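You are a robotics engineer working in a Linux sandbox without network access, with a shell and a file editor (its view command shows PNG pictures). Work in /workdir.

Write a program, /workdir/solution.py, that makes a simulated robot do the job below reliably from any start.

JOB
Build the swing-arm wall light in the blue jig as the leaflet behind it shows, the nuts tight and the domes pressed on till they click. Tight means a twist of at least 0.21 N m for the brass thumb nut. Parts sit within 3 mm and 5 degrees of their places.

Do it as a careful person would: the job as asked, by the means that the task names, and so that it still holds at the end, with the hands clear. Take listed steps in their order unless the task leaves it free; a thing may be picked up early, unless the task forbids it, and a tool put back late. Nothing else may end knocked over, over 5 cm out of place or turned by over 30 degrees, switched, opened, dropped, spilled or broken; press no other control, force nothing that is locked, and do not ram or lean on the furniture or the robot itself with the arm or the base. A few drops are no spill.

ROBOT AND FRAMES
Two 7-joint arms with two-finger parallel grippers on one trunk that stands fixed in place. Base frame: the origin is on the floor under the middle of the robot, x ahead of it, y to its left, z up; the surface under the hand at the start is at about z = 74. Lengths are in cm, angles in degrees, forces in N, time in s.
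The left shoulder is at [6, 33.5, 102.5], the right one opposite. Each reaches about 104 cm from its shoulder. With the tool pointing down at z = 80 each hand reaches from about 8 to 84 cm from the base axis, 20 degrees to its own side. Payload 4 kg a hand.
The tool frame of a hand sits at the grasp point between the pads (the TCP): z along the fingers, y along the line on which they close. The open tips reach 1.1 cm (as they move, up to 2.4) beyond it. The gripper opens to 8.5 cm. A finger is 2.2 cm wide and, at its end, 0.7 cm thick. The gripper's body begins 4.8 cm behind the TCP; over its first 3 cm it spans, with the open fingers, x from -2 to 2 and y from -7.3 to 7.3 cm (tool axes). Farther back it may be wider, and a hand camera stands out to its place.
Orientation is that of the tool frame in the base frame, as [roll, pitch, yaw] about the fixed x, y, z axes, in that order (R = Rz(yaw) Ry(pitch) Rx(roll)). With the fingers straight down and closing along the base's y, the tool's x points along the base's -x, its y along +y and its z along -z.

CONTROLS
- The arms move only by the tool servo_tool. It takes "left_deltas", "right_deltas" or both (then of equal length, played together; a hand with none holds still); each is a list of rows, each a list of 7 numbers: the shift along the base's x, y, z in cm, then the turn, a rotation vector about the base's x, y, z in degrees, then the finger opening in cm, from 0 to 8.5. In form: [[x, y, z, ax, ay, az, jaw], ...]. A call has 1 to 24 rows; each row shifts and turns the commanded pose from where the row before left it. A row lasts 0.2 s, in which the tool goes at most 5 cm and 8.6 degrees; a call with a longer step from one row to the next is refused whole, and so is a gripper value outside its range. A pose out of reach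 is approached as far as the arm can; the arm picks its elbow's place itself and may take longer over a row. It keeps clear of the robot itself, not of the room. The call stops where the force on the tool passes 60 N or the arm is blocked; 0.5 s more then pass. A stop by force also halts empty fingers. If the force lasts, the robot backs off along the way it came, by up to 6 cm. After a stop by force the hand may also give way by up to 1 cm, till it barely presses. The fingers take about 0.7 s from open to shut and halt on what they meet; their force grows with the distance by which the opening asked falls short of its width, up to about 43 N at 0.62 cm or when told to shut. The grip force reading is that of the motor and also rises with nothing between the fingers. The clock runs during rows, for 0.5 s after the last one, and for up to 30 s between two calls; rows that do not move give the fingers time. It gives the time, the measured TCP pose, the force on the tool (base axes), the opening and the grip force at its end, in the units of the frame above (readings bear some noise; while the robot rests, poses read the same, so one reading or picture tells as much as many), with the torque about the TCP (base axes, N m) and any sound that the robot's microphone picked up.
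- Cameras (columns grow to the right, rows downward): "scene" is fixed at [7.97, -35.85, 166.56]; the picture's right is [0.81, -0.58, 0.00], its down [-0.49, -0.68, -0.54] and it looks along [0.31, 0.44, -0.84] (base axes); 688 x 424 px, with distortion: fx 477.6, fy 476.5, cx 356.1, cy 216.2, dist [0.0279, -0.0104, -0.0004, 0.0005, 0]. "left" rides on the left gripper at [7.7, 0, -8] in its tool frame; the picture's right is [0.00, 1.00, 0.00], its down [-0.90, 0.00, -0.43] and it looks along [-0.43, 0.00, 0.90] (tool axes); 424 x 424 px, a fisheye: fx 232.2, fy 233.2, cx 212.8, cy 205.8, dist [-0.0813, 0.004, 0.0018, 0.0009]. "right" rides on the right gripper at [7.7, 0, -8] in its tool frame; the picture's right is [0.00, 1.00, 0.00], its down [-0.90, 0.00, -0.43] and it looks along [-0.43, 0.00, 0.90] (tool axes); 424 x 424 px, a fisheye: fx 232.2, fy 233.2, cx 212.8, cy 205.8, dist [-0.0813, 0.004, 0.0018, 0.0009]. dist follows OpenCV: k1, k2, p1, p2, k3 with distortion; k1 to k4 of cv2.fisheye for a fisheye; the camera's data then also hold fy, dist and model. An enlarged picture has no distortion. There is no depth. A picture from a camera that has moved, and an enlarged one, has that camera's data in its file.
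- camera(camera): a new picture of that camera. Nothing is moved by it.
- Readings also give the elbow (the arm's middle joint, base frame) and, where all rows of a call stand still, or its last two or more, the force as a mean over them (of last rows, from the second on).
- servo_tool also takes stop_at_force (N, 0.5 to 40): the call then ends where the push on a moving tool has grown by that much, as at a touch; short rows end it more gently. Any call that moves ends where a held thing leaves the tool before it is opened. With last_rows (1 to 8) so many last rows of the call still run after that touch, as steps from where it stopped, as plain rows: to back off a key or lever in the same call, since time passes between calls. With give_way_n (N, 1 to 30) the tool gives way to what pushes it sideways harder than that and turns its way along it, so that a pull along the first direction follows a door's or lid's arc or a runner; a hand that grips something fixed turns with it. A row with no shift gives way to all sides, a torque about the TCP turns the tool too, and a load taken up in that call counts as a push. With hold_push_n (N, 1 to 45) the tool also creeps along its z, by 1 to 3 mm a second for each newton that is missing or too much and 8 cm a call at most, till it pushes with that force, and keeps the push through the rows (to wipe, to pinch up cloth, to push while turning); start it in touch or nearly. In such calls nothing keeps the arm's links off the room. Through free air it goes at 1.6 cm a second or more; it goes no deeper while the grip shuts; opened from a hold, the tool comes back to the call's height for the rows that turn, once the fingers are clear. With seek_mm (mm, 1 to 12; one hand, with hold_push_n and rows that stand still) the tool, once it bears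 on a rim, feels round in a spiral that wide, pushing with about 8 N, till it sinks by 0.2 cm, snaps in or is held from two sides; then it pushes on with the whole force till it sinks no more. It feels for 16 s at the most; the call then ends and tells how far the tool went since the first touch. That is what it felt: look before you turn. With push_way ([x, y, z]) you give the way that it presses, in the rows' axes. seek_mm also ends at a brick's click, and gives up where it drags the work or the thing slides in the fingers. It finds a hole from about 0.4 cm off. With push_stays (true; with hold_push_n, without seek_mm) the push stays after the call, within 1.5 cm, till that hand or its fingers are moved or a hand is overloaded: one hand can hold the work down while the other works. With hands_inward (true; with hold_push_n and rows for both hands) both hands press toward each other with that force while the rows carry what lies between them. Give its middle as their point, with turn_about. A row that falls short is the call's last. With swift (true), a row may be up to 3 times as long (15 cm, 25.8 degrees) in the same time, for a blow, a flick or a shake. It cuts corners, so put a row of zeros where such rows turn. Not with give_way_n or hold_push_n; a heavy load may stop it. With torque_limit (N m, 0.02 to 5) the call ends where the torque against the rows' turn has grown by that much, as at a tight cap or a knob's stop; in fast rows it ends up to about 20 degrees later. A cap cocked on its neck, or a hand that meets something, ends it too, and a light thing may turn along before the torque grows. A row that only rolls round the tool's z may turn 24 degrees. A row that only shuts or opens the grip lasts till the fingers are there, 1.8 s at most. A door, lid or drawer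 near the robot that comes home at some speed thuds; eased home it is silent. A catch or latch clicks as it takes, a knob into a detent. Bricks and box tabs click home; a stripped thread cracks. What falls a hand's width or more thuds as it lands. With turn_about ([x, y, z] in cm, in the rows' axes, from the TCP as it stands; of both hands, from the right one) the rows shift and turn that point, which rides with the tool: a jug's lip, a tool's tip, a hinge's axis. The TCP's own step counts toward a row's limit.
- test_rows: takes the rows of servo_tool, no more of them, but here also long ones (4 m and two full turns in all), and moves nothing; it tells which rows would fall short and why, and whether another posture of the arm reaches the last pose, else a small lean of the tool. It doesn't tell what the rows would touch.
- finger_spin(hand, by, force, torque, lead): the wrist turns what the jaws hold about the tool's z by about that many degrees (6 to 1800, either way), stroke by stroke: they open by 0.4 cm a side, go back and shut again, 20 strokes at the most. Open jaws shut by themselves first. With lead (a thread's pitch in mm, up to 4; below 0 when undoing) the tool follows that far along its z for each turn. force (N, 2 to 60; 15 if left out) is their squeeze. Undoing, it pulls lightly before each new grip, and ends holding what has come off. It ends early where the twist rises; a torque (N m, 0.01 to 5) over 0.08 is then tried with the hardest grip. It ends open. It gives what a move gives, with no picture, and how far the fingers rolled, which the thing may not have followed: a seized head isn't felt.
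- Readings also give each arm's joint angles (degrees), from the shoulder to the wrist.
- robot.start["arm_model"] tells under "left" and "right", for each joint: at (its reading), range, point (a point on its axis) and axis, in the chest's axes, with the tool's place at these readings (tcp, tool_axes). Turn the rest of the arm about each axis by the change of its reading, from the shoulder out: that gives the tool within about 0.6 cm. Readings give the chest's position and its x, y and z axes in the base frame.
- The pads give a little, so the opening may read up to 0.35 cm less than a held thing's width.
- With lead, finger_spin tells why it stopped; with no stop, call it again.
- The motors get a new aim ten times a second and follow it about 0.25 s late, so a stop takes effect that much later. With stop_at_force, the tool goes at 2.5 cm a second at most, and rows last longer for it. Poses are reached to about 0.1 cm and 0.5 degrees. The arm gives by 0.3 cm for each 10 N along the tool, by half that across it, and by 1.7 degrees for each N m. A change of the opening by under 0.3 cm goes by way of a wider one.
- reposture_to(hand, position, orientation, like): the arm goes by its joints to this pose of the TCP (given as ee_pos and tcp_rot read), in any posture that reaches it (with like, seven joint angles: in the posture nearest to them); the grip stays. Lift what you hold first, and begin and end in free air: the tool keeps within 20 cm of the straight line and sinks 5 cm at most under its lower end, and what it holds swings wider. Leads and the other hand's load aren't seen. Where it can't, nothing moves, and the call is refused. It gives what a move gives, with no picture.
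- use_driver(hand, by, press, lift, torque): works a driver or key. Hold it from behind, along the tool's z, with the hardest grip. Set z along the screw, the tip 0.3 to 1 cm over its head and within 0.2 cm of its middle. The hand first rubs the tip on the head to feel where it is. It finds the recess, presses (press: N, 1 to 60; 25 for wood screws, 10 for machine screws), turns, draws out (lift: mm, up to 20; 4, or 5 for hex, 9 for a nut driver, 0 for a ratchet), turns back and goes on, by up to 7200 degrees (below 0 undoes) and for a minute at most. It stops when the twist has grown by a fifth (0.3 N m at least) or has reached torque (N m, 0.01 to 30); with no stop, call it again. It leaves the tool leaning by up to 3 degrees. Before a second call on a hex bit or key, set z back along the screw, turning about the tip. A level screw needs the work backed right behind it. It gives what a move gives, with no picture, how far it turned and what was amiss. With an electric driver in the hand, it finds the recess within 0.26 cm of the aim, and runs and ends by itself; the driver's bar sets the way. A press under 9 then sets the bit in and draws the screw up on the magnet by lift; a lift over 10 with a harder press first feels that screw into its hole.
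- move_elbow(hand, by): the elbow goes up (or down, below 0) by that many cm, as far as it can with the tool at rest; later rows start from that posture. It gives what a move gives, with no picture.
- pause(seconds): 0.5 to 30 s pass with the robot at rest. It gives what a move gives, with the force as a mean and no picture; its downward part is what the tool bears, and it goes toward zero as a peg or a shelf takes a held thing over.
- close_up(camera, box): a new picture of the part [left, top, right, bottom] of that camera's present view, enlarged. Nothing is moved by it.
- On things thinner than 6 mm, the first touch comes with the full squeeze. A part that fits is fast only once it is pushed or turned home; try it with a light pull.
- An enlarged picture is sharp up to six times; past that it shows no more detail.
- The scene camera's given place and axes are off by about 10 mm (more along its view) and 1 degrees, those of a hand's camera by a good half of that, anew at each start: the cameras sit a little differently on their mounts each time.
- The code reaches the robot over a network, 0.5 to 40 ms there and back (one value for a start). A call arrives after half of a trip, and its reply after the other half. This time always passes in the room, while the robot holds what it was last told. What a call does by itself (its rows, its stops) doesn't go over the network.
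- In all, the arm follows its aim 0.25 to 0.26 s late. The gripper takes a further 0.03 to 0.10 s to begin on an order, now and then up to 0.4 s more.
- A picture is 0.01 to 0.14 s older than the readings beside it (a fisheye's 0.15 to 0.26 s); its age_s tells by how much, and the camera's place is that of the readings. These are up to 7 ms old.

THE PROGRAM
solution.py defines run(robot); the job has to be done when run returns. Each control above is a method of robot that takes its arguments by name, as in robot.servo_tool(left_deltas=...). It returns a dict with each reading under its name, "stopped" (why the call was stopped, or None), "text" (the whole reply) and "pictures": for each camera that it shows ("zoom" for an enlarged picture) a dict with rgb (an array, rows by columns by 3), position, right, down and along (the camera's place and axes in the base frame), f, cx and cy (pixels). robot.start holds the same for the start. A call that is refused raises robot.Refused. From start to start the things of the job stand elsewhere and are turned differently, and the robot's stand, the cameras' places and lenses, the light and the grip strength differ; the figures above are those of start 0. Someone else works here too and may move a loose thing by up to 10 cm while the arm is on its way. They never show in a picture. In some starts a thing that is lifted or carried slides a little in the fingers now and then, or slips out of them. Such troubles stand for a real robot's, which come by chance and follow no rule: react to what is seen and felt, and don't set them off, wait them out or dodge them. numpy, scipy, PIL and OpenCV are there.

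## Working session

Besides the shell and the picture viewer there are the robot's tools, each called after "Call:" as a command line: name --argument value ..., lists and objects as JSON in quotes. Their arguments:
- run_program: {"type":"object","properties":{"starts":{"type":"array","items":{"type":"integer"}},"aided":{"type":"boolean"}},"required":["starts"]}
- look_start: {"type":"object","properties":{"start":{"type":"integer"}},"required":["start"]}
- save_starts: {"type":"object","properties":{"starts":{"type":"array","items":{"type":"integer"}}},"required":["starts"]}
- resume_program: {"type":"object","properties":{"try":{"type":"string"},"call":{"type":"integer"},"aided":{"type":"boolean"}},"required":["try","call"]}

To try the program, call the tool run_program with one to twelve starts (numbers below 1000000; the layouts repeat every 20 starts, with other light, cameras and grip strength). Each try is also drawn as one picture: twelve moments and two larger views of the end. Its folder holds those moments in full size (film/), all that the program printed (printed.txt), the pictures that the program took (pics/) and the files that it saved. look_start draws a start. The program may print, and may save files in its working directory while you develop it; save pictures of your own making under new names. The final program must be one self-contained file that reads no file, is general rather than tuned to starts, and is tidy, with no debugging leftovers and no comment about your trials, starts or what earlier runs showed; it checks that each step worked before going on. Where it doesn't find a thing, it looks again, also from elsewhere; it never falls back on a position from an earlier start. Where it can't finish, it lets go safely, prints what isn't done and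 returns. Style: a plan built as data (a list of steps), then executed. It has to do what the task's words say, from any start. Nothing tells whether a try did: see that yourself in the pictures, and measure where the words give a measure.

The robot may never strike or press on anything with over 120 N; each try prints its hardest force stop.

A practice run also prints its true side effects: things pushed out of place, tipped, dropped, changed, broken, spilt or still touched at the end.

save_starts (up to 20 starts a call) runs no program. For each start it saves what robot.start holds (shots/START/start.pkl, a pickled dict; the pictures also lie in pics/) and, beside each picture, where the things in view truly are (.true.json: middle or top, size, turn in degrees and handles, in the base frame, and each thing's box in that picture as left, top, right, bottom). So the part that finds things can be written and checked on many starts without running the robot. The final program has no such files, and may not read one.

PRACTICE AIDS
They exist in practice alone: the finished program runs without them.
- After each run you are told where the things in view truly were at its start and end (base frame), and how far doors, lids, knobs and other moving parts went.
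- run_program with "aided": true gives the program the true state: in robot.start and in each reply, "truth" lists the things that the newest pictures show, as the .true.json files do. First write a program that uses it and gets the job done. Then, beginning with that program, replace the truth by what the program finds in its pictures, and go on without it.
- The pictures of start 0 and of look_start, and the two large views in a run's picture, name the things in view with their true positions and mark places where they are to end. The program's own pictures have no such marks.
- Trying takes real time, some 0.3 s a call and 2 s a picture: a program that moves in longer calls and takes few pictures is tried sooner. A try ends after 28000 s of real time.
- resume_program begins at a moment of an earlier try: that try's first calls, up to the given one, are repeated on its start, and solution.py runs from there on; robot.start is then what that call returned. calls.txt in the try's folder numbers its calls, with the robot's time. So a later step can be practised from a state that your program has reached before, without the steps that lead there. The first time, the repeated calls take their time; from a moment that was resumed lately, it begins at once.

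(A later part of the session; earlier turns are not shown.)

```bash
cd /workdir; cat src/a_geometry.py src/a_kit.py
```

```text
import functools
import itertools
from collections import Counter, namedtuple

import cv2
import numpy as np
from scipy.spatial import ConvexHull
from scipy.spatial.transform import Rotation

# ---------------------------------------------------------------- poses (4 x 4; cm, degrees)

X, Y, Z = np.eye(3)


def turn(vector):
    return cv2.Rodrigues(np.radians(np.asarray(vector, float)))[0]


def turn_vector(matrix):
    return Rotation.from_matrix(matrix).as_rotvec(degrees=True)


def pose(place=(0, 0, 0), axes=np.eye(3)):
    result = np.eye(4)
    result[:3, :3], result[:3, 3] = axes, place
    return result


def inverse(frame):
    return pose(-frame[:3, :3].T @ frame[:3, 3], frame[:3, :3].T)


def apply(frame, points):
    return np.asarray(points, float) @ frame[:3, :3].T + frame[:3, 3]


def shifted(frame, by):
    return pose(frame[:3, 3] + by, frame[:3, :3])


def nudged(frame, step):
    """The frame shifted and turned by six numbers along its own axes."""
    return frame @ pose(step[:3], turn(step[3:6]))


def norm(vector):
    return np.linalg.norm(vector, axis=-1)


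def unit(vector):
    return vector / np.maximum(norm(vector), 1e-9)[..., None]


def angle_between(a, b):
    return np.degrees(np.arctan2(norm(np.cross(a, b)), np.dot(a, b)))


def turn_onto(a, b):
    """The rotation vector of the smallest turn that lays direction a on direction b."""
    return unit(np.cross(a, b)) * angle_between(a, b)


def heading(vector):
    return np.degrees(np.arctan2(vector[1], vector[0]))


def wrapped(angle, period=360):
    return (angle + period / 2) % period - period / 2


def tilt(frame):
    return angle_between(frame[:3, 2], Z)


# ---------------------------------------------------------------- shapes

BLACK, BRASS, RED, OTHER = range(4)


def lathe(profile, centre=(0, 0, 0), axis=Z, sides=36):
    """The corners of a turned solid; profile lists (height along the axis, radius)."""
    angles = np.arange(sides) * 2 * np.pi / sides
    ring = np.outer(np.cos(angles), np.roll(axis, 1)) + np.outer(np.sin(angles), np.roll(axis, 2))
    return np.vstack([np.add(centre, height * axis) + radius * ring for height, radius in profile])


def box(x, y, z):
    return np.array(list(itertools.product(x, y, z)), float)


class Shape:
    """A thing made of convex solids (colour, corners), with the rims of holes drawn on its faces."""

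    def __init__(self, solids, rims=(), spacing=0.35):
        self.colours, solids = zip(*solids)
        self.solids, self.planes, edges = solids, [], []
        for index, corners in enumerate(solids):
            hull = ConvexHull(corners)
            self.planes.append(np.unique(hull.equations.round(5), axis=0))
            for face, others in enumerate(hull.neighbors):
                for corner, other in enumerate(others):
                    one, two = hull.equations[face, :3], hull.equations[other, :3]
                    if face < other and one @ two < 0.99999:
                        a, b = corners[np.delete(hull.simplices[face], corner)]
                        edges.append((a, b, one, two, index))
        for centre, normal, radius in rims:
            ring = lathe([(0, radius)], centre, np.abs(normal), 24)
            edges += [(a, b, normal, normal, -1) for a, b in zip(ring, np.roll(ring, 1, 0))]
        rows = []
        for a, b, one, two, index in edges:
            count = int(np.ceil(norm(b - a) / spacing - 0.3)) or 1
            rows += [np.r_[a + (b - a) * (k + 0.5) / count, unit(b - a), one, two, index] for k in range(count)]
        rows = np.array(rows)
        self.points, self.tangents, self.side_a, self.side_b = (rows[:, k:k + 3] for k in (0, 3, 6, 9))
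        self.owner = rows[:, 12].astype(int)
        self.crease = ((self.side_a * self.side_b).sum(1) < 0.8) | (self.owner < 0)
        self.colour = np.array([*self.colours, OTHER])[self.owner]
        self.inner = self.points + 0.45 * (np.array([solid.mean(0) for solid in solids])[self.owner] - self.points)
        self.corners = np.vstack(solids)
        self.middle = (self.corners.min(0) + self.corners.max(0)) / 2
        self.radius = norm(self.corners - self.middle).max()

    def hits(self, eye, points, margin=0.0):
        """For each solid and point: how far along the line from the eye to the point it is entered (inf: never)."""
        entries = []
        for planes in self.planes:
            start = planes[:, :3] @ eye + planes[:, 3] - margin
            rate = (points - eye) @ planes[:, :3].T
            where = -start / np.where(np.abs(rate) < 1e-9, 1e-9, rate)
            enter = np.where(rate < 0, where, 0).max(1)
            leave = np.where(rate < 0, np.inf, where).min(1)
            entries.append(np.where((enter > 0) & (enter < leave), enter, np.inf))
        return np.array(entries)

    def gap(self, points):
        """Roughly the distance of each point from the surface; below zero inside."""
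        return np.min([(points @ planes[:, :3].T + planes[:, 3]).max(1) for planes in self.planes], axis=0)

    def edges_seen_from(self, eye):
        """The indices of the edge points that show."""
        sight = eye - self.points
        front_a, front_b = (sight * self.side_a).sum(1) > 0, (sight * self.side_b).sum(1) > 0
        index = np.flatnonzero((front_a != front_b) | (self.crease & front_a))
        return index[self.hits(eye, self.points[index], -0.02).min(0) > 0.999]


# ---------------------------------------------------------------- the kit (its measures in cm)

EYE_RADIUS, ARM_HALF, WASHER_HALF, NUT_HALF, NUT_LEAD = 2.3, 9.5, 0.2, 0.65, 0.15
BASE_HEIGHT, PIVOT_HEIGHT, DOME_HEIGHT = 0.6, 6.23, 2.2
BOARD_HEIGHT, PLATE_TOP, POCKET_FLOOR = 1.2, 1.2, 2.62
ROUND = ("washer", "nut", "dome")
SLOPES = {"lamp": -9, "bracket": -12}
FORKS = {"left": (0.8, 17.22), "right": (1.0, -17.22)}
POCKETS = {"left": (-5.0, 17.22), "middle": (3.0, 0.0), "right": (-5.0, -17.22)}


def disc(radius, half, x=0.0):
    return lathe([(-half, radius), (half, radius)], (x, 0, 0))


def bore(half, radius=0.6, x=0.0):
    return [((x, 0, side * half), side * Z, radius) for side in (-1, 1)]


def ridge(centre, along, half_length, half_width, heights):
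    """A wall with a bevelled top; heights are those of its foot, its shoulder and its crest."""
    across = np.cross(Z, along)
    return np.array([np.add(centre, end * half_length * along + side * width * across + height * Z)
                     for end in (-1, 1) for side in (-1, 1)
                     for width, height in zip((half_width, half_width, 0.09), heights)])


def jig_solids():
    """The jig's origin is on the board under it; x points away from the robot."""
    solids = [box((-8.46, 7.95), (-20.97, 20.97), (0, PLATE_TOP))]
    for x, y in POCKETS.values():
        solids.append(box((x - 2.48, x + 2.48), (y - 2.99, y + 2.99), (PLATE_TOP, POCKET_FLOOR)))
        for side in (-1, 1):
            solids.append(ridge((x, y + side * 2.74, 0), X, 2.48, 0.25, (POCKET_FLOOR, 2.87, 3.16)))
            solids.append(ridge((x + side * 2.23, y, 0), Y, 2.99, 0.25, (POCKET_FLOOR, 2.87, 3.16)))
    for x, y, half, heights in ((0.8, 17.2, 1.38, (5.78, 6.37, 6.87)), (1.0, -17.2, 2.18, (2.71, 4.19, 4.66))):
        solids.append(box((x - 0.49, x + 0.49), (y - half, y + half), (PLATE_TOP, heights[0])))
        solids += [ridge((x, y + side * (half - 0.34), 0), X, 0.49, 0.34, heights) for side in (-1, 1)]
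    return [(OTHER, solid) for solid in solids]


def peg_solids():
    """The wooden pegs and the rest on the board, in the jig's frame."""
    solids = [box((-4.5, -3.5), (-36, -34), (0, 1.2))]
    for x, y, height in ((-10, -35, 1.6), (-9, 35, 1.9), *((-19.5, y, 1.2) for y in (3.9, 11.2, 18.5))):
        solids.append(lathe([(0, 1.4), (height, 1.4)], (x, y, 0), sides=12))
        solids.append(lathe([(height, 0.42), (height + 0.85, 0.42)], (x, y, 0), sides=8))
    return [(OTHER, solid) for solid in solids]


def pivot_solids():
    arc = np.linspace(-1, 1, 11) * np.arcsin(1.85 / 2.36)
    base = np.array([(2.36 * np.sin(a), side * 2.36 * np.cos(a), z)
                     for a in arc for side in (-1, 1) for z in (0, BASE_HEIGHT)])
    stud = lathe([(BASE_HEIGHT, 0.495), (PIVOT_HEIGHT - 0.24, 0.495), (PIVOT_HEIGHT, 0.3)], sides=20)
    return [(BRASS, base), (OTHER, stud)]


def turned_along_x(colour, *profile, y=0.0, sides=36):
    return colour, lathe(profile, (0, y, 0), X, sides)


JIG = Shape(jig_solids())
PEGS = Shape(peg_solids(), spacing=1.0)
BOARD = Shape([(OTHER, box((-23, 9), (-40, 40), (-BOARD_HEIGHT, 0)))], spacing=1.0)
TABLE = Shape([(OTHER, box((-45, 45), (-80, 80), (-6, -BOARD_HEIGHT))),
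               (OTHER, np.vstack([box((15, 30), (-45, 45), [-BOARD_HEIGHT]), box((22, 30), (-45, 45), [35])]))],
              spacing=20)
SHAPES = {
    "pivot": Shape(pivot_solids()),
    "washer": Shape([(RED, disc(2.0, WASHER_HALF - 0.04))], bore(WASHER_HALF - 0.04, 0.63)),
    "nut": Shape([(BRASS, lathe([(-0.65, 1.31), (-0.55, 1.4), (0.55, 1.4), (0.65, 1.31)]))], bore(NUT_HALF, 0.53)),
    "dome": Shape([(BRASS, lathe([(0, 2.3), (1.2, 2.3), (1.65, 2.05), (1.95, 1.6), (DOME_HEIGHT, 0.87)]))]),
    "arm": Shape([(BLACK, disc(EYE_RADIUS, 0.86, -ARM_HALF)), (BLACK, disc(2.9, 0.86, ARM_HALF)),
                  *(turned_along_x(BLACK, (-8.2, 0.44), (7.5, 0.44), y=y, sides=12) for y in (-1.36, 1.36))],
                 bore(0.86, x=-ARM_HALF) + bore(0.86, x=ARM_HALF)),
    "lamp": Shape([(BLACK, disc(EYE_RADIUS, 0.86)), turned_along_x(BRASS, (2.2, 0.6), (3.58, 0.6), sides=20),
                   turned_along_x(BRASS, (3.58, 0.89), (4.12, 1.39), (7.61, 1.39)),
                   turned_along_x(BLACK, (7.61, 1.56), (11.96, 2.8))], bore(0.86)),
    "bracket": Shape([(BLACK, disc(EYE_RADIUS, 0.86)), turned_along_x(BRASS, (2.2, 0.59), (7.6, 0.59), sides=20),
                      turned_along_x(BLACK, (7.5, 1.0), (7.72, 2.45), (7.9, 2.7), (8.2, 2.8), (8.72, 2.79))],
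                     bore(0.86)),
}
```

```bash
cd /workdir; cat src/d_hand.py src/e_cell.py
```

```text
# ---------------------------------------------------------------- hands

DOWN = np.diag([-1.0, 1.0, -1.0])
CAMERA = pose((7.7, 0, -8), turn((0, -25.47, 0)) @ turn((0, 0, 90)))
WIDE_OPEN, CLEAR_HEIGHT = 8.5, 11.8


class Trouble(Exception):
    """Something did not go as planned."""


def tool_axes(yaw, lean=(0, 0, 0)):
    """Fingers down, turned by yaw about the vertical, then leaned by a level rotation vector."""
    return turn(lean) @ turn(yaw * Z) @ DOWN


def yaw_and_lean(axes):
    lean = turn_onto(-Z, axes[:, 2])
    return heading((turn(-lean) @ axes @ DOWN)[:, 0]), lean


def tip_depth(opening):
    """How far the fingertips reach beyond the TCP."""
    return np.sqrt(5.71 ** 2 - (3.76 - (WIDE_OPEN - opening) / 2) ** 2) - 3.24


class Hand:
    def __init__(self, cell, name, side):
        self.cell, self.name, self.side = cell, name, side
        self.shoulder = np.array(cell.robot.start["arm_model"][name]["point"][1]) + cell.reading["chest position"]
        self.lens = cell.robot.start["pictures"][name]
        self.mount, self.wood = np.zeros(6), None
        self.jaw = WIDE_OPEN
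        self.aim = self.tool
        self.load = self.site = self.hold = self.taken_at = None

    def read(self, what):
        return self.cell.reading[f"{self.name}_{what}"]

    @property
    def tool(self):
        return pose(self.read("ee_pos"), Rotation.from_euler("xyz", self.read("tcp_rot"), degrees=True).as_matrix())

    def easy_yaw(self, place):
        """The yaw at which the last joint stands in the middle of its range."""
        return heading(place - self.shoulder) + 180 * self.side

    def wrist_turn(self, frame):
        return wrapped(yaw_and_lean(frame[:3, :3])[0] - self.easy_yaw(frame[:3, 3]))

    def aimed_yaw(self):
        """The yaw of the aim, counted the way round that the last joint has gone."""
        guess = self.easy_yaw(self.aim[:3, 3]) - self.side * self.read("joint angles")[6]
        return guess + wrapped(yaw_and_lean(self.aim[:3, :3])[0] - guess)

    def may_reach(self, frame):
        """A quick test of reach and of the joints' ranges."""
        wrist = frame[:3, 3] - 30.95 * frame[:3, 2] - self.shoulder
        reach, level = norm(wrist), norm(wrist[:2])
        if not (26 < reach < 71.5 and level > 14 and wrist[0] > 8):
            return False
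        rise = np.arctan2(wrist[2], level) - np.arccos((reach ** 2 + 31.4 ** 2 - 42.1 ** 2) / (2 * reach * 31.4))
        return angle_between(np.r_[unit(wrist[:2]) * np.cos(rise), np.sin(rise)], frame[:3, 2]) < 110

    def rows_through(self, frames, stride=4.8, swing=8.4):
        """Rows along straight lines; the wrist turns the way round that its last joint allows."""
        here, rows = self.aim, []
        yaw, lean = self.aimed_yaw(), yaw_and_lean(here[:3, :3])[1]
        for frame in frames:
            new_yaw, new_lean = yaw_and_lean(frame[:3, :3])
            easy = self.easy_yaw(frame[:3, 3])
            new_yaw = yaw + wrapped(new_yaw - yaw)
            if abs(new_yaw - easy) > (180 if abs(new_yaw - yaw) > 20 else 200):
                new_yaw = easy + wrapped(new_yaw - easy)
            shift, spin, bend = frame[:3, 3] - here[:3, 3], new_yaw - yaw, norm(new_lean - lean)
            count = int(np.ceil(max(norm(shift) / stride, (abs(spin) + bend) / swing) - 1e-6))
            axes = [tool_axes(yaw + spin * k, lean + (new_lean - lean) * k) for k in np.linspace(0, 1, count + 1)]
            rows += [np.r_[shift / count, turn_vector(b @ a.T), self.jaw].tolist() for a, b in zip(axes, axes[1:])]
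            here, yaw, lean = frame, new_yaw, new_lean
        return rows

    def play(self, rows, **options):
        """Runs the rows; says why they were stopped, if they were."""
        for first in range(0, len(rows), 24):
            batch = rows[first:first + 24]
            reply = self.cell.call("servo_tool", **{f"{self.name}_deltas": batch}, **options)
            for row in batch:
                self.aim = pose(self.aim[:3, 3] + row[:3], turn(row[3:6]) @ self.aim[:3, :3])
            shift, swing = self.error(self.aim)
            if reply["stopped"] or norm(shift) > 1.5 or norm(swing) > 4:
                self.aim = self.tool
                dbg("   short:", self.name, shift, swing, self.read("joint angles"), notes(reply)[:150])  #D
                return reply["stopped"] or "fell short"
        return None

    def error(self, frame):
        tool = self.tool
        return frame[:3, 3] - tool[:3, 3], turn_vector(frame[:3, :3] @ tool[:3, :3].T)

    def move(self, *frames, stride=4.8):
        stop = self.play(self.rows_through(frames, stride))
        if stop:
            raise Trouble(f"the {self.name} hand's move ended early ({stop})")

    def travel(self, goal):
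        """Up till the hand and its load clear all parts, across, and down to the goal."""
        def raised(frame):
            points = gripper(self.jaw).corners if self.load is None else np.vstack(
                [gripper(self.read("opening")).corners, apply(self.hold, self.load.shape.corners)])
            return shifted(frame, max(self.cell.jig[2, 3] + CLEAR_HEIGHT - apply(frame, points)[:, 2].min(), 0) * Z)

        shift, swing = self.error(goal)
        near = norm(shift[:2]) < 1.5 and norm(swing) < 8
        self.move(*([] if near else [raised(self.aim), raised(goal)]), goal, stride=4.8 if self.load is None else 3.5)

    def settle(self, frame, within=0.07):
        """Goes to a pose close by, and takes out what is left of the error there."""
        self.move(frame, stride=1.5)
        for _ in range(3):
            shift, swing = self.error(frame)
            if norm(shift[:2]) < within and norm(swing) < 0.5:
                break
            self.move(pose(self.aim[:3, 3] + 0.7 * shift, turn(0.7 * swing) @ self.aim[:3, :3]))
        dbg("   settled", _, *self.error(frame))  #D

    def feel(self, way, distance, force, stride=0.3):
        """Goes that far, the last bit slowly, or till it meets something; tells how far it got."""
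        start = self.tool[:3, 3]
        slow = min(distance, 0.9)
        count = int(np.ceil((distance - slow) / stride))
        steps = [(distance - slow) / max(count, 1)] * count + [slow / 6] * 6
        stop = self.play([[*(step * way), 0, 0, 0, self.jaw] for step in steps], stop_at_force=force)
        if stop and "force" not in stop:
            raise Trouble(f"the {self.name} hand's move ended early ({stop})")
        return (self.tool[:3, 3] - start) @ way

    def roll(self, to, **options):
        """Turns the upright tool till the wrist's turn is that angle; says why it was stopped, if it was."""
        by = self.easy_yaw(self.aim[:3, 3]) + to - self.aimed_yaw()
        count = int(np.ceil(abs(by) / 23.9))
        return self.play([[0, 0, 0, *(-by / count * self.aim[:3, 2]), self.jaw] for _ in range(count)], **options)

    def set_jaw(self, opening):
        self.jaw = float(np.clip(opening, 0, WIDE_OPEN))
        self.play([[0, 0, 0, 0, 0, 0, self.jaw]])

    def viewpoint(self, point, distance, wrist=0.0, lean=(0, 0, 0), off=15.0):
        """The tool's pose with the camera that far from the point, which lies off degrees from the fingers' line."""
        axes = tool_axes(self.easy_yaw(point) + wrist, lean)
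        return pose(point - axes @ (CAMERA[:3, 3] + distance * turn(-off * Y)[:, 2]), axes)

    def picture(self, points=None, margin=1.0):
        """A new view, enlarged so that it just holds the points; the whole picture if none are given."""
        self.cell.call("pause", seconds=0.5)
        if points is None:
            shot = self.cell.call("camera", camera=self.name)["pictures"][self.name]
        else:
            whole = View(self.lens, self)
            whole.given = self.tool @ CAMERA
            pixels = whole.project(points)
            pad = margin * whole.scale(np.mean(points, axis=0))
            low, high = np.maximum(pixels.min(0) - pad, 8), np.minimum(pixels.max(0) + pad, whole.size - 8)
            if (high - low).min() < 8:
                return self.picture()
            half = max((high - low).max() / 2, 34)
            middle = np.clip((low + high) / 2, half, whole.size - half)
            window = [int(round(value)) for value in (*(middle - half), *(middle + half))]
            shot = self.cell.call("close_up", camera=self.name, box=window)["pictures"]["zoom"]
        view = View(shot, self)
        view.tool = pose(self.tool[:3, 3], view.given[:3, :3] @ CAMERA[:3, :3].T)
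        view.given = view.tool @ CAMERA
        view.blockers = [(gripper(self.read("opening")), view.tool)]
        keep_view(self, view, shot)  #D
        return view


@functools.lru_cache(maxsize=None)
def gripper_at(tenths):
    half, tip = tenths / 20, tip_depth(tenths / 10)
    solids = [box((-3.8, 3.8), (-3.8, 3.8), (-16, -4.8)), box((3.8, 10.5), (-2.5, 2.5), (-13, -8.3))]
    for side in (-1, 1):
        solids.append(box((-1.1, 1.1), (side * half, side * (half + 0.75)), (tip - 3.8, tip)))
        solids.append(np.array([(x * wide, side * y, z) for x in (-1, 1) for wide, y, z in (
            (1.1, half + 0.75, tip - 1.0), (1.4, half + 2.4, tip - 4.2), (2.0, half + 3.1, tip - 6.5),
            (2.0, min(half + 4.5, 7.3), -7.8), (2.0, 1.0, -7.8), (2.0, max(half - 1.6, 0.3), tip - 6.0),
            (1.4, half, tip - 3.8))]))
    return Shape([(BLACK, solid) for solid in solids], spacing=0.6)


def gripper(opening):
    return gripper_at(int(round(10 * np.clip(opening, 0, WIDE_OPEN))))


# ---------------------------------------------------------------- the work place


def spot_jig(views, height):
    """How well the jig's blue plate shows, and the jig's rough pose."""
    step = 0.5
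    xs, ys = np.arange(10, 100, step), np.arange(-70, 70, step)
    cells = np.stack([*np.meshgrid(xs, ys, indexing="ij"), np.full((len(xs), len(ys)), height)], -1)
    votes, count = np.zeros(cells.shape[:2]), np.zeros(cells.shape[:2])
    for view in views:
        pixels = view.project(cells)
        light, _, yellow = np.moveaxis(view.sample(pixels), -1, 0)
        seen = view.inside(pixels) & view.unblocked(cells.reshape(-1, 3)).reshape(light.shape)
        weight = seen / norm(cells - view.eye) ** 4
        votes += weight * np.clip((-yellow - 9) / 5, -1, 1)
        count += weight
    blue = (votes / np.maximum(count, 1e-12)).astype(np.float32)
    plate = JIG.solids[0]
    middle, half = plate.mean(0) * [1, 1, 0], np.ptp(plate, axis=0)[:2] / 2
    offsets = np.stack(np.meshgrid(*[np.arange(-26, 26.1, step)] * 2, indexing="ij"), -1)
    best = (-1.0, None, None)
    for yaw in range(-90, 90, 2):
        outside = (np.abs(offsets @ turn(yaw * Z)[:2, :2]) - half).max(-1)
        inner, outer = outside < 0, (outside >= 0) & (outside < 2.5)
        match = cv2.filter2D(blue, -1, (inner / inner.sum() - outer / outer.sum()) / 2, borderType=cv2.BORDER_CONSTANT)
        best = max(best, (match.max(), yaw, cells.reshape(-1, 3)[match.argmax()]), key=lambda entry: entry[0])
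    score, yaw, place = best
    return score, pose(place - PLATE_TOP * Z, turn(yaw * Z)) @ pose(-middle)


def adjust(views, mounts, frame, edges_of, tolerance):
    """One step that brings the cameras' mounts and the jig's level pose into line with the pictures."""
    found = [(view, edges) for view in views if (edges := edges_of(view, frame)) is not None]
    before = np.array(mounts)

    def moved(step):
        for mount, value in zip(mounts, before + step[4:].reshape(-1, 6)):
            mount[:] = value
        return nudged(frame, np.r_[step[:3], 0, 0, step[3]])

    def errors(step):
        jig = moved(step)
        return np.concatenate([misfit(view, edges, jig) for view, edges in found])

    weights = np.concatenate([edges.strength * 12 / len(edges.points) for _, edges in found])
    stiffness = np.r_[np.full(4, 0.01), np.tile([4, 4, 1, 4, 4, 4], len(mounts))]
    return moved(solve(errors, weights, stiffness, np.r_[np.zeros(4), before.ravel()], tolerance))


def grid(xs, ys, step):
    return np.array(list(itertools.product(np.arange(*xs, step), np.arange(*ys, step), [0.0])))


TABLE_HEIGHT = 74.0
# the wrist's turn and the tool's lean; the camera's distance, the angle off the fingers and the radius shown
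CALIBRATION_LOOKS = [(-130, 0, 30, 8, 11), (-70, 28, 21, 22, 7), (-10, 0, 19, -5, 7),
                     (60, -28, 21, 22, 7), (125, 0, 24, 25, 9)]
SURVEY_SPOTS = [(0, 13), (-15, 12), (-17, 38), (1, 41)]


class Cell:
    """The robot, and what it knows of the things before it."""

    def __init__(self, robot):
        self.robot, self.reading = robot, dict(robot.start)
        self.hands = [Hand(self, "left", 1), Hand(self, "right", -1)]
        self.jig, self.loose, self.placed, self.clicks = None, [], {}, 0

    def call(self, control, **arguments):
        try:
            reply = getattr(self.robot, control)(**arguments)
        except self.robot.Refused as why:
            raise Trouble(f"{control} was refused ({why})") from why
        if "time" in reply:
            self.reading = reply
        self.clicks += "snap" in reply["text"] or "click" in reply["text"]
        if "heard" in reply["text"]: dbg("   sound", notes(reply)[:100])  #D
        return reply

    def find_jig(self):
        views = []
        for hand in self.hands:
            views.append(View(hand.lens, hand))
            views[-1].blockers = [(gripper(hand.read("opening")), hand.tool)]
        for x in (50, 38, 62, None):
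            score, self.jig = spot_jig(views, TABLE_HEIGHT + BOARD_HEIGHT + PLATE_TOP)
            if score > 0.6:
                return
            if x is None:
                raise Trouble("the blue jig is not to be seen")
            for hand in self.hands:
                hand.move(hand.viewpoint(np.array([x, 22.0 * hand.side, TABLE_HEIGHT]), 40, -90 * hand.side))
                views.append(hand.picture())

    def calibrate(self):
        """Each hand looks at its end of the jig from all round; that gives its camera's mount and the jig's pose."""
        views, patch = [], {hand: np.r_[POCKETS[hand.name], 3.0] + 2.0 * X for hand in self.hands}
        for hand in self.hands:
            point = apply(self.jig, patch[hand])
            across = unit((point - hand.shoulder) * [1, 1, 0]) * hand.side
            for wrist, lean, distance, off, radius in CALIBRATION_LOOKS:
                frames = [hand.viewpoint(point, distance, wrist * hand.side, lean * share * across, off)
                          for share in (1.0, 0.7, 0.4, 0.0)]
                hand.move(next(filter(hand.may_reach, frames), frames[-1]))
                views.append(hand.picture([point], radius))
            self.park(hand)
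        mounts = [hand.mount for hand in self.hands]
        for reach, tolerance in ((3, 1.0), (2, 0.5), (1, 0.2), (1, 0.1)):
            self.jig = adjust(views, mounts, self.jig,
                              lambda view, jig: match_patch(view, JIG, jig, reach, patch[view.hand], 5.5), tolerance)
        for reach in (0.2, 0.15, 0.15, 0.1, 0.1, 0.1, 0.07, 0.07, 0.07):
            self.jig = adjust(views, mounts, self.jig, lambda view, jig: find_edges(view, JIG, jig, reach), reach / 2.5)
        for hand in self.hands:
            hand.wood = self.wood_colour([view for view in views if view.hand is hand])
        scores = [agreement([view], JIG, self.jig) for view in views]
        dbg("jig", self.jig[:3, 3], heading(self.jig[:3, 0]), *mounts, np.array(scores))  #D
        if np.mean(scores) < 0.3:
            raise Trouble("the pictures of the jig do not agree")

    def wood_colour(self, views):
        points = grid((-22, 9), (-39, 40), 1.0)
        points = apply(self.jig, points[JIG.gap(points) > 1.5])
        pixels = [view.project(points) for view in views]
        pixels = [seen[view.inside(seen)].round().astype(int) for view, seen in zip(views, pixels)]
        return np.median(np.vstack([view.rgb[seen[:, 1], seen[:, 0]] for view, seen in zip(views, pixels)]), axis=0)

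    def park(self, hand):
        place = hand.shoulder + [30, 14 * hand.side, 0]
        rest = pose(place, tool_axes(hand.easy_yaw(place) - 70 * hand.side))
        if norm(hand.error(rest)[0]) > 2:
            hand.move(shifted(hand.aim, max(self.jig[2, 3] + 16 - hand.aim[2, 3], 0) * Z), rest)

    def make_room_for(self, hand):
        self.park(next(other for other in self.hands if other is not hand))

    def survey(self):
        """Looks over the whole work place, and finds the parts that are not built in yet."""
        views = []
        for hand in sorted(self.hands, key=lambda hand: hand.aim[2, 3]):
            self.make_room_for(hand)
            hand.jaw = WIDE_OPEN
            for x, y in SURVEY_SPOTS:
                point = apply(self.jig, (x, y * hand.side, 0))
                hand.travel(hand.viewpoint(point, 35, -90 * hand.side, off=8))
                views.append(hand.picture([point], 17))
            hand.wood = self.wood_colour(views[-len(SURVEY_SPOTS):])
        wanted = Counter(slot.kind for slot in SLOTS if slot not in self.placed)
        found = find_parts(views, wanted, self.ground(grid((-30, 14), (-56, 56), 0.5)), self.placed.values())
        self.loose = [part for kind in wanted for part in [part for part in found if part.kind == kind][:wanted[kind]]]
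        for part in self.loose:
            self.level(part, views)
        dbg("survey", *("%s %.2f %s %.0f;" % (p.kind, p.quality, p.middle.round(1), tilt(p.frame)) for p in self.loose))  #D

    def level(self, part, views):
        """A part that seems to lie flat on the table, the board, the plate or a peg is taken to do just that."""
        frame = pose(part.frame[:3, 3], turn(turn_onto(part.frame[:3, 2], Z)) @ part.frame[:3, :3])
        height = frame[2, 3] + part.shape.corners[:, 2].min() - self.jig[2, 3]
        error = min((height - level for level in (-BOARD_HEIGHT, 0, PLATE_TOP)), key=abs)
        if part.kind not in ("lamp", "bracket") and tilt(part.frame) < (2 if part.kind == "arm" else 6) and abs(error) < 0.6:
            part.frame = fit(views, part.shape, shifted(frame, -error * Z), (0.6, 0.6, 0.005, 0.02, 0.02, 6), FINE,
                             others=self.around(part))

    def ground(self, spots):
        """The places on the table, the board or the jig's plate at these spots of the jig's frame."""
        height = np.where(JIG.gap(spots + 0.5 * Z) < 0, PLATE_TOP, np.where(BOARD.gap(spots - 0.5 * Z) < 0, 0, -0.9))
        return apply(self.jig, spots + height[:, None] * Z)

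    def things(self, *but):
        """The shapes and poses of all that is known to stand here."""
        parts = [part for part in [*self.loose, *self.placed.values()] if not any(part is other for other in but)]
        return [(shape, self.jig) for shape in (JIG, PEGS, BOARD, TABLE)] + [(part.shape, part.frame) for part in parts]

    def around(self, part, *but):
        """What may hide a bit of this part."""
        return [(shape, frame) for shape, frame in self.things(part, *but) if shape not in (BOARD, TABLE)
                and norm(apply(frame, shape.middle) - part.middle) < shape.radius + part.shape.radius + 6]


def collides(tool, opening, things, margin):
    """Whether the gripper at that pose, or within the margin to its sides, would meet any of the things."""
    shape = gripper(opening)
    sideways = margin * np.array([(1, 1, 0), (1, -1, 0), (-1, 1, 0), (-1, -1, 0)])
    points = apply(tool, (shape.points[:, None] + sideways).reshape(-1, 3))
    for thing, frame in things:
        local = apply(inverse(frame), points)
        local = local[((local > thing.corners.min(0) - 0.1) & (local < thing.corners.max(0) + 0.1)).all(1)]
        if len(local) and (thing.gap(local).min() < 0.05
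                           or shape.gap(apply(inverse(tool) @ frame, thing.points[::2])).min() < 0.05):
            return True
    return False
```

```bash
cd /workdir; cat src/f_grips.py src/h_plan.py
```

```text
# ---------------------------------------------------------------- choosing a part, a hand and a grip

# The fingers close on `width` at `point` of the part, and their tips go past it by one of the overlaps. The tool may
# be turned by the spins about the part's z, by the rolls about its x, and by the pitches about the line of closing.
Site = namedtuple("Site", "width point overlaps spins rolls pitches")
ANY_SPIN, ANY_ROLL = range(0, 360, 15), (0, 10, -10, 20, -20, 32, -32)
SITES = {
    "pivot": Site(1.0, (0, 0, 4.6), (1.3,), ANY_SPIN, (0,), (0, 12, -12, 24, -24)),
    "washer": Site(4.0, (0, 0, 0), (0.4, 0.09), ANY_SPIN, (0,), (0,)),
    "nut": Site(2.8, (0, 0, 0), (0.35,), ANY_SPIN, (0,), (0,)),
    "dome": Site(4.6, (0, 0, 0.6), (0.38,), ANY_SPIN, (0,), (0,)),
    "arm": Site(3.6, (1.5, 0, 0), (0.65,), (0, 180), (0,), (0,)),
    "lamp": Site(2.78, (4.15, 0, 0), (0.8, 0.4), (0, 180), ANY_ROLL, (0, 8, -8)),
    "bracket": Site(1.18, (3.85, 0, 0), (0.7, 0.35), (0, 180), ANY_ROLL, (0, 8, -8)),
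}
# These will do to move a part to a free spot, but not to build it in.
EYE_SITE = Site(4.6, (0, 0, 0), (0.6,), (0, 30, -30, 180, 150, 210), (0,), (0, 10, -10))
ROUGH_SITES = {
    "arm": [SITES["arm"]._replace(point=(x, 0, 0)) for x in (-1.0, 4.0, -3.5)],
    "lamp": [*(SITES["lamp"]._replace(point=(x, 0, 0)) for x in (5.3, 6.4)), EYE_SITE],
    "bracket": [*(SITES["bracket"]._replace(point=(x, 0, 0)) for x in (5.0, 6.0)), EYE_SITE],
}
Choice = namedtuple("Choice", "cost part hand site grip opening")


def seats(cell, slot):
    """The poses in which the part for this slot may end."""
    def centre(pocket):
        pivot = cell.placed.get(PIVOTS[pocket])
        place = apply(cell.jig, (*POCKETS[pocket], slot.height))
        return place if pivot is None or slot.kind == "pivot" else np.r_[pivot.frame[:2, 3], place[2]]

    ends = [centre(pocket) for pocket in slot.pockets]
    if slot.kind == "arm":
        yaws = [heading(ends[1] - ends[0])]
    elif slot.kind in ("lamp", "bracket"):
        yaws = [heading(apply(cell.jig, (*FORKS[slot.pockets[0]], 0)) - ends[0])]
    else:
        yaws = heading(cell.jig[:3, 0]) + np.arange(0, 360, 180 if slot.kind == "pivot" else 15)
    return [pose(np.mean(ends, axis=0), turn(yaw * Z)) for yaw in yaws]


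def strain(hand, tool):
    """How awkward that pose is for the arm; infinite if it, or the way in to it, is out of reach."""
    if not (hand.may_reach(tool) and hand.may_reach(shifted(tool, 10 * Z))):
        return np.inf
    stretch = norm(tool[:3, 3] - 30.95 * tool[:3, 2] - hand.shoulder)
    return ((hand.wrist_turn(tool) / 135) ** 4 + (angle_between(tool[:3, 2], -Z) / 30) ** 2
            + (stretch / 66) ** 8 + (28 / stretch) ** 8)


def grips_at(site):
    """The tool's poses in the part's frame, each with its cost."""
    for overlap, roll, pitch, spin in itertools.product(site.overlaps, site.rolls, site.pitches, site.spins):
        axes = turn(roll * X) @ turn(spin * Z) @ DOWN @ turn(pitch * Y)
        place = site.point - (tip_depth(site.width) - overlap) * axes[:, 2]
        yield pose(place, axes), abs(pitch) / 30 + abs(roll) / 100 + 2 * site.overlaps.index(overlap)


def free_opening(tool, width, things, margin):
    """The widest useful opening with which the fingers can come down to this pose and close; None if there is none."""
    if not collides(tool, width, things, margin):
        for opening in (width + 2.0, width + 1.4, width + 0.9):
            if not any(collides(tool @ pose(-back * Z), opening, things, margin) for back in (0, 1.5, 4)):
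                return opening
    return None


def cramped(tool, width, things):
    """Whether the fingers would have no room to let go there."""
    return collides(shifted(tool, 0.35 * Z), width + 0.8, things, 0.05)


def ways_to_grip(cell, parts, site):
    """All choices within the arms' reach."""
    return [Choice(total, part, hand, site, grip, None)
            for grip, cost in grips_at(site) for hand in cell.hands for part in parts
            if np.isfinite(total := cost + strain(hand, part.frame @ grip) + 4 * max(0.7 - part.quality, 0))]


def choose(cell, options, targets):
    """The best of the options for bringing a part to one of the targets; None if none will do."""
    best = None
    options = [option._replace(cost=option.cost + norm(option.part.middle - targets[0][:3, 3]) / 6)
               for option in options]
    for option in sorted(options, key=lambda option: option.cost):
        limit, width, things = np.inf if best is None else best.cost, option.site.width, cell.things(option.part)
        if option.cost >= limit:
            break
        ends = sorted(((option.cost + strain(option.hand, target @ option.grip), target) for target in targets),
                      key=lambda end: end[0])
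        if ends[0][0] >= limit:
            continue
        for margin, extra in ((0.4, 0.0), (0.1, 1.5)):
            opening = free_opening(option.part.frame @ option.grip, width, things, margin)
            if opening:
                extra += width + 2.0 - opening
                best = next((option._replace(cost=cost + extra, opening=opening) for cost, target in ends
                             if cost + extra < limit and not cramped(target @ option.grip, width, things)), best)
                break
    return best


def free_rests(cell, part, goal):
    """Poses in which the part would rest by itself on the board or the jig's plate, those on its way first."""
    spots, frames = grid((-20, 7), (-37, 38), 2.0), []
    for yaw in (0,) if part.kind in ROUND else range(0, 360, 30):
        axes = turn(yaw * Z) @ turn(SLOPES.get(part.kind, 0) * Y)
        corners = (part.shape.corners - part.shape.middle) @ axes.T
        outline = corners[ConvexHull(corners[:, :2]).vertices[::3]] * [1, 1, 0]
        offsets = np.vstack([outline * share for share in (1.1, 0.7, 0.35)])
        places = cell.ground((spots[:, None] + offsets).reshape(-1, 3))
        gaps = np.min([shape.gap(apply(inverse(frame), places + height * Z))
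                       for shape, frame in cell.things(part) for height in (1.3, 3.5, 5.5)], axis=0)
        places, gaps = places.reshape(len(spots), -1, 3), gaps.reshape(len(spots), -1)
        free = (gaps.min(1) > 1.2) & (np.ptp(places[..., 2], axis=1) < 0.01)
        frames += [pose(place - corners[:, 2].min() * Z, cell.jig[:3, :3] @ axes) @ pose(-part.shape.middle)
                   for place in cell.ground(spots[free])]
    return sorted(frames, key=lambda frame: norm(frame[:3, 3] - goal) + 0.5 * norm(frame[:3, 3] - part.middle))


# ---------------------------------------------------------------- the plan, as on the leaflet

Slot = namedtuple("Slot", "kind pockets height")
Step = namedtuple("Step", "action slot")
PIVOTS = {pocket: Slot("pivot", (pocket,), 2.68) for pocket in ("right", "left", "middle")}
PLAN = [
    *(Step(put_on, slot) for slot in PIVOTS.values()),
    Step(put_on, Slot("arm", ("left", "middle"), 4.18)),
    Step(put_on, Slot("lamp", ("right",), 4.18)),
    *(Step(put_on, Slot("washer", (pocket,), 5.28)) for pocket in PIVOTS),
    Step(put_on, Slot("bracket", ("left",), 6.38)),
    Step(put_on, Slot("arm", ("right", "middle"), 6.38)),
    *(Step(action, Slot("nut", (pocket,), 7.93)) for pocket in PIVOTS for action in (put_on, tighten)),
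    *(Step(action, Slot("dome", (pocket,), 7.49)) for pocket in PIVOTS for action in (put_on, press)),
]
SLOTS = list(dict.fromkeys(step.slot for step in PLAN))
TRIES_PER_STEP = 5


def steps_left(cell):
    return [step for step in PLAN
            if step.slot not in cell.placed or (step.action is not put_on and not cell.placed[step.slot].fast)]


def work(cell):
    failures, unsure = Counter(), False
    while (steps := steps_left(cell)) and failures[steps[0]] < TRIES_PER_STEP:
        step = steps[0]
        save_state(cell)  #D
        try:
            if unsure:
                free_hands(cell)
                take_stock(cell, [slot for slot in SLOTS if slot in cell.placed or Step(put_on, slot) in failures],
                           failures[step])
            else:
                step.action(cell, step.slot)
            unsure = False
        except Trouble as why:
            print(f"{describe(step)}: {why}")
            dbg("TROUBLE")  #D
            failures[step] += 1
            unsure = True


def describe(step):
    return f"{step.action.__name__.replace('_', ' ')} the {step.slot.kind} ({' and '.join(step.slot.pockets)})"


def run(robot):
    cell = Cell(robot)
    try:
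        cell.find_jig()
        cell.calibrate()
        cell.survey()
        work(cell)
        free_hands(cell)
        for hand in cell.hands:
            cell.park(hand)
    except Trouble as why:
        print(why)
    for step in steps_left(cell):
        print("not done:", describe(step))
```

```bash
cd /workdir; cat src/g_skills.py
```

```text
# ---------------------------------------------------------------- picking and placing

# How far above its final height a part may be let go, if that is more than a little.
PROUD = {"washer": 0.9, "nut": 1.3, "dome": 0.9}


def track(cell, part, views):
    """Measures a loose part's pose anew."""
    lean = 1.0 if part.kind in ROUND + ("arm",) and tilt(part.frame) < 5 else 4.0
    others = cell.around(part)
    part.frame = fit(views, part.shape, part.frame, (0.6, 0.6, 0.4, lean, lean, 6), (0.6, *FINE), others=others)
    cell.level(part, views)
    part.quality = agreement(views[-1:], part.shape, part.frame, others)
    dbg("   track", views[-1].number, part.kind, part.middle, tilt(part.frame), heading(part.frame[:3, 0]), part.quality)  #D
    keep_fit(views[-1], part.kind, part.frame)  #D
    if part.quality < 0.45:
        raise Trouble(f"the {part.kind} is not where it was")


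def pick(cell, choice):
    _, part, hand, site, grip, opening = choice
    dbg("PICK", part.kind, hand.name, part.middle, choice.cost, opening, site.point, *yaw_and_lean(grip[:3, :3]))  #D
    cell.make_room_for(hand)
    hand.jaw = WIDE_OPEN
    hand.travel(part.frame @ grip @ pose(-10 * Z))
    views = [hand.picture(part.corners, 1.5)]
    track(cell, part, views)
    hand.jaw = opening
    back = 5.0 if part.kind == "pivot" else 3.2
    hand.move(part.frame @ grip @ pose(-back * Z), stride=3.0)
    views.append(hand.picture(part.corners, 0.8))
    track(cell, part, views)
    tool = part.frame @ grip
    hand.settle(tool @ pose(-back * Z), within=0.1)
    distance = hand.error(tool)[0] @ tool[:3, 2]
    if hand.feel(tool[:3, 2], distance, 5, stride=0.45) < distance - 0.35:
        raise Trouble(f"the fingers met something on their way round the {part.kind}")
    hand.set_jaw(0)
    dbg("   gripped", part.kind, hand.read("opening"), hand.read("grasp_force"), *hand.error(tool), hand.read("force"))  #D
    if abs(hand.read("opening") - site.width + 0.1) > 0.45:
        raise Trouble(f"the fingers did not close on the {part.kind}")
    hand.load, hand.site, hand.hold, hand.taken_at = part, site, inverse(hand.tool) @ part.frame, part.frame
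    hand.hold[1, 3] -= apply(hand.hold, site.point)[1]
    cell.loose.remove(part)
    hand.move(shifted(hand.aim, 2.5 * Z), stride=1.25)


def look_at_load(hand, also):
    """Measures how the part sits in the fingers, even if it has slid or swung; gives a view that holds `also` too."""
    part = hand.load
    for margin in (1.0, 3.0, 1.0):
        view = hand.picture(np.vstack([apply(hand.tool @ hand.hold, part.shape.corners), also]), margin)
        about, frame = view.tool @ pose(apply(hand.hold, hand.site.point)), view.tool @ hand.hold
        if margin > 1:
            moves = [np.array([0, 0, z, 0, pitch, 0]) for z in (0, 0.9, 1.8) for pitch in (0, -12, 12, -25, 25, -40, 40)]
            fits = [fit([view], part.shape, nudged(about, move) @ inverse(about) @ frame, (0.6, 0.1, 0.6, 8, 10, 12),
                        (1.2, 1.0, 0.8, 0.6, *FINE), about @ pose(move[:3])) for move in moves]
            frame = max(fits, key=lambda frame: agreement([view], part.shape, frame))
        else:
            leeway = (0.5, 0.1, 0.4, 3, 4 if part.kind == "dome" else 8, 5)
            frame = fit([view], part.shape, frame, leeway, (0.5, *FINE), about)
        quality = agreement([view], part.shape, frame)
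        change = inverse(about) @ frame @ inverse(hand.hold) @ inverse(view.tool) @ about  #D
        dbg("   held", view.number, part.kind, "moved", change[:3, 3], turn_vector(change[:3, :3]), quality)  #D
        keep_fit(view, part.kind, frame)  #D
        if quality > 0.6:
            hand.hold = inverse(view.tool) @ frame
            view.blockers.append((part.shape, frame))
            if margin == 1 and quality > 0.68:
                return view
    if quality > 0.6:
        return view
    raise Trouble(f"the {part.kind} cannot be made out in the fingers")


def look_at_pivots(cell, slot, view):
    """Measures anew where the tips of the slot's pivots are, if they show well."""
    for pivot in (cell.placed[PIVOTS[pocket]] for pocket in slot.pockets):
        others = cell.around(pivot)
        frame = fit([view], pivot.shape, pivot.frame, (0.1, 0.1, 0.02, 0.8, 0.8, 2), (0.3, 0.2, 0.15, 0.1, 0.07),
                    pose(pivot.frame[:3, 3]), others)
        tip = apply(frame, (PIVOT_HEIGHT + 0.05) * Z)
        dbg("   pivot", view.number, tip[:2] - pivot.frame[:2, 3], tilt(frame), view.unblocked(tip[None], others)[0], agreement([view], pivot.shape, frame, others))  #D
        keep_fit(view, "pivot", frame)  #D
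        if view.unblocked(tip[None], others)[0] and agreement([view], pivot.shape, frame, others) > 0.4:
            pivot.frame[:2, 3] = tip[:2]


def past_load(hand, tool, points):
    """A pose beside that one from which the camera sees the points past the fingers and their load."""
    def hidden(frame):
        eye = apply(frame, CAMERA[:3, 3])
        return sum(np.isfinite(shape.hits(apply(inverse(at), eye), apply(inverse(at), points), 0.7)).any(0).sum()
                   for shape, at in ((gripper(hand.read("opening")), frame), (hand.load.shape, frame @ hand.hold)))
    steps = [(0, 0), (-1, 0), (-2, 0), (-3, 0), (0, 3.5), (0, -3.5), (0, 5), (0, -5)]
    frames = [shifted(tool, tool[:3, :2] @ step * [1, 1, 0]) for step in steps]
    return min(filter(hand.may_reach, frames), key=hidden, default=tool)


def best_seat(cell, hand, targets):
    """Of the poses in which the held part may end, the one that suits the hand best."""
    things = cell.things()

    def cost(seat):
        tool = seat @ inverse(hand.hold)
        return (strain(hand, tool) + norm(hand.error(tool)[1]) / 150
                + 5 * cramped(tool, hand.site.width, things))
    seat = min(targets, key=cost)
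    if not np.isfinite(cost(seat)):
        raise Trouble(f"the {hand.load.kind}'s place is out of reach with this grip")
    return seat


def lower(hand, seat):
    """Lowers the held part toward the seat till it bears; tells how far above the seat it is then."""
    def height():
        return (hand.tool @ hand.hold)[2, 3] - seat[2, 3]
    hand.feel(-Z, height() + 0.25, 6)
    dbg("   lowered", hand.load.kind, "left", height(), (hand.tool @ hand.hold)[:2, 3] - seat[:2, 3], hand.read("force"))  #D
    return height()


def seek(hand, seat):
    """Feels round for the way in and pushes on; tells how far above the seat the held part is then."""
    hand.cell.call("servo_tool", **{f"{hand.name}_deltas": [[0] * 7] * 2}, hold_push_n=8, seek_mm=4, push_way=[0, 0, -1])
    hand.aim = hand.tool
    dbg("   sought", (hand.tool @ hand.hold)[:3, 3] - seat[:3, 3], hand.read("force"), notes(hand.cell.reading)[:150])  #D
    return (hand.tool @ hand.hold)[2, 3] - seat[2, 3]


def insert(cell, hand, slot):
    """Brings the held part down into its slot; gives the pose that it has there."""
    part = hand.load
    entry = PIVOTS["left"].height + (BASE_HEIGHT if slot.kind == "pivot" else PIVOT_HEIGHT)
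    rise = entry - slot.height - part.shape.solids[0][:, 2].min()
    tips = apply(cell.jig, [(*POCKETS[pocket], entry) for pocket in slot.pockets])
    for _ in range(3):
        above = shifted(best_seat(cell, hand, seats(cell, slot)), (rise + 3.5) * Z) @ inverse(hand.hold)
        hand.travel(above if slot.kind == "pivot" else past_load(hand, above, tips))
        view = look_at_load(hand, np.vstack([tips, tips - 2 * Z]))
        if slot.kind != "pivot":
            look_at_pivots(cell, slot, view)
        seat = best_seat(cell, hand, seats(cell, slot))
        above = shifted(seat, (rise + 0.6) * Z) @ inverse(hand.hold)
        hand.move(shifted(above, 1.5 * Z), stride=2.0)
        hand.settle(above)
        for way_down in (lower, seek):
            height = way_down(hand, seat)
            if height < PROUD.get(slot.kind, 0.45):
                return shifted(seat, height * Z) if slot.kind in ("nut", "dome") else seat
    raise Trouble(f"the {slot.kind} does not go down into its place")


def let_go(hand):
    """Opens the fingers a little and draws them back."""
    hand.load = None
    hand.set_jaw(hand.read("opening") + 1.1)
    hand.move(shifted(hand.aim, -5.5 * hand.aim[:3, 2]), stride=2.0)


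def confirm(cell, hand, slot, part):
    """Looks whether the part sits in the slot, and notes it down if so."""
    cell.placed.pop(slot, None)
    view, others = hand.picture(part.corners, 1.0), cell.around(part)
    leeway = (0.3, 0.3, 0.02, 0.1, 0.1, 3) if slot.kind == "pivot" else (0.1, 0.1, 0.3, 1, 1, 2)
    frame = fit([view], part.shape, part.frame, leeway, FINE, pose(part.frame[:3, 3]), others)
    quality = agreement([view], part.shape, frame, others)
    dbg("   confirm", view.number, slot, frame[:3, 3] - part.frame[:3, 3], frame[2, 3] - cell.jig[2, 3], turn_vector(frame[:3, :3] @ part.frame[:3, :3].T), quality)  #D
    keep_fit(view, part.kind, frame)  #D
    height = frame[2, 3] - cell.jig[2, 3] - slot.height
    if quality > 0.45 and -0.4 < height < PROUD.get(slot.kind, 0.4) and tilt(frame) < 5:
        part.frame, cell.placed[slot] = frame, part
        if slot.kind not in ("pivot", "dome"):
            look_at_pivots(cell, slot, view)
    return slot in cell.placed


def put_down(hand, seat):
    hand.travel(shifted(seat, 7.0 * Z) @ inverse(hand.hold))
    lower(hand, seat)
    let_go(hand)


def make_handy(cell, parts, targets):
    """Moves one of the parts to a free spot from which it can be brought to a target."""
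    kind = parts[0].kind
    for part, site in itertools.product(parts, [SITES[kind], *ROUGH_SITES.get(kind, [])]):
        options = [option for option in ways_to_grip(cell, [part], site)
                   if free_opening(part.frame @ option.grip, site.width, cell.things(part), 0.1)]
        for rest in free_rests(cell, part, targets[0][:3, 3])[:150] if options else []:
            first = choose(cell, options, [rest])
            if first and choose(cell, ways_to_grip(cell, [Part(kind, rest)], SITES[kind]), targets):
                dbg("RELAY to", rest[:3, 3], heading(rest[:3, 0]))  #D
                pick(cell, first)
                put_down(first.hand, rest)
                return cell.survey()
    raise Trouble(f"no {kind} can be gripped and brought to its place")


def put_on(cell, slot):
    for _ in range(3):
        parts = [part for part in cell.loose if part.kind == slot.kind]
        if not parts:
            raise Trouble(f"no {slot.kind} is to be seen")
        choice = choose(cell, ways_to_grip(cell, parts, SITES[slot.kind]), seats(cell, slot))
        if choice:
            break
        make_handy(cell, parts, seats(cell, slot))
    else:
        raise Trouble(f"the {slot.kind} does not come to lie so that it can be gripped")
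    part, hand = choice.part, choice.hand
    dbg("STEP", *slot)  #D
    pick(cell, choice)
    clicks = cell.clicks
    part.frame = insert(cell, hand, slot)
    part.fast = slot.kind == "dome" and cell.clicks > clicks
    let_go(hand)
    if not confirm(cell, hand, slot, part):
        raise Trouble(f"the {slot.kind} is not seen in its place")


# ---------------------------------------------------------------- tightening and pressing

TIGHT, STROKE = 0.3, 155


def upright(hand, place, wrist=0.0):
    return pose(place, tool_axes(hand.easy_yaw(place) + wrist))


def hand_for(cell, place):
    """The hand that works best, fingers down, at that place; the other one is taken out of its way."""
    hand = min(cell.hands, key=lambda hand: strain(hand, upright(hand, place)) + norm(hand.aim[:3, 3] - place) / 30)
    cell.make_room_for(hand)
    return hand


def tighten(cell, slot):
    """Runs the nut down with a light grip, which slips before the thread can suffer, then tries it for tightness."""
    nut, grip = cell.placed[slot], SITES["nut"]
    lowest = seats(cell, slot)[0][:3, 3] + (tip_depth(grip.width) - grip.overlaps[0]) * Z
    height = nut.frame[2, 3] - cell.jig[2, 3] - slot.height
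    hand = hand_for(cell, lowest)
    hand.jaw = grip.width + 0.9
    hand.travel(upright(hand, lowest + (height + 3) * Z, hand.wrist_turn(hand.aim)))
    for _ in range(12):
        hand.roll(STROKE)
        hand.settle(upright(hand, lowest + max(height, 0) * Z, STROKE), within=0.15)
        hand.set_jaw(grip.width - 0.25)
        if hand.read("opening") < grip.width - 0.17:
            dbg("   light grip", hand.read("opening"), hand.read("grasp_force"))  #D
        stop = hand.roll(-STROKE, torque_limit=0.1)
        dbg("   stroke", height, hand.tool[:3, 3] - lowest, hand.read("opening"), hand.read("grasp_force"), hand.read("wrist_torque"), hand.read("joint angles"))  #D
        hand.set_jaw(grip.width + 0.9)
        height -= NUT_LEAD * (STROKE - hand.wrist_turn(hand.aim)) / 360
        if stop or height < -0.2:
            hand.roll(60)
            reply = cell.call("finger_spin", hand=hand.name, by=360, torque=TIGHT, lead=10 * NUT_LEAD)
            dbg("   spin", hand.tool[:3, 3] - lowest, notes(reply))  #D
            hand.aim = hand.tool
            if "twist" in reply["text"] and "torque asked for" in reply["text"]:
                break
    else:
        raise Trouble("the nut does not come tight")
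    hand.move(shifted(hand.aim, 5 * Z), stride=2.0)
    nut.frame = seats(cell, slot)[0]
    if not confirm(cell, hand, slot, nut) or nut.frame[2, 3] - cell.jig[2, 3] > slot.height + 0.3:
        raise Trouble("the nut is not seen down on the eye")
    nut.fast = True


def press(cell, slot):
    """Pushes on the dome with the shut fingertips till it clicks."""
    dome = cell.placed[slot]
    home = seats(cell, slot)[0][:3, 3] + (DOME_HEIGHT + tip_depth(0)) * Z
    hand, clicks = hand_for(cell, home), cell.clicks
    hand.travel(upright(hand, home + 4 * Z, hand.wrist_turn(hand.aim)))
    hand.set_jaw(0)
    hand.settle(upright(hand, home + 1.5 * Z, hand.wrist_turn(hand.aim)), within=0.1)
    for force in (15, 30):
        if cell.clicks == clicks:
            hand.feel(-Z, 3.0, force, stride=0.2)
    height = hand.tool[2, 3] - home[2]
    dbg("   pressed", height, cell.clicks - clicks)  #D
    hand.move(shifted(hand.aim, 5 * Z), stride=2.0)
    hand.set_jaw(WIDE_OPEN)
    dome.frame = seats(cell, slot)[0]
    if not confirm(cell, hand, slot, dome) or (cell.clicks == clicks and abs(height) > 0.25):
        raise Trouble("the dome does not click on")
    dome.fast = True


# ---------------------------------------------------------------- after trouble


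def free_hands(cell):
    """Puts back what is still held, and lifts the fingers out from among the parts."""
    for hand in cell.hands:
        if hand.load is not None and hand.read("opening") > 0.25:
            put_down(hand, hand.taken_at)
        elif hand.aim[2, 3] < cell.jig[2, 3] + CLEAR_HEIGHT + 3:
            let_go(hand)
        hand.load = None


def take_stock(cell, begun, round_):
    """Looks at each begun slot that no later part covers, and then for the loose parts."""
    for slot in reversed(begun):
        if not any(set(slot.pockets) & set(other.pockets) and other.height > slot.height or
                   (slot.kind, other.kind, other.pockets) == ("nut", "dome", slot.pockets) for other in cell.placed):
            part = cell.placed.get(slot) or Part(slot.kind, seats(cell, slot)[0])
            hand = hand_for(cell, part.middle)
            hand.jaw = WIDE_OPEN
            hand.travel(hand.viewpoint(part.middle, 16 + part.shape.radius, wrapped(70 * round_, 240)))
            confirm(cell, hand, slot, part)
    cell.survey()
```

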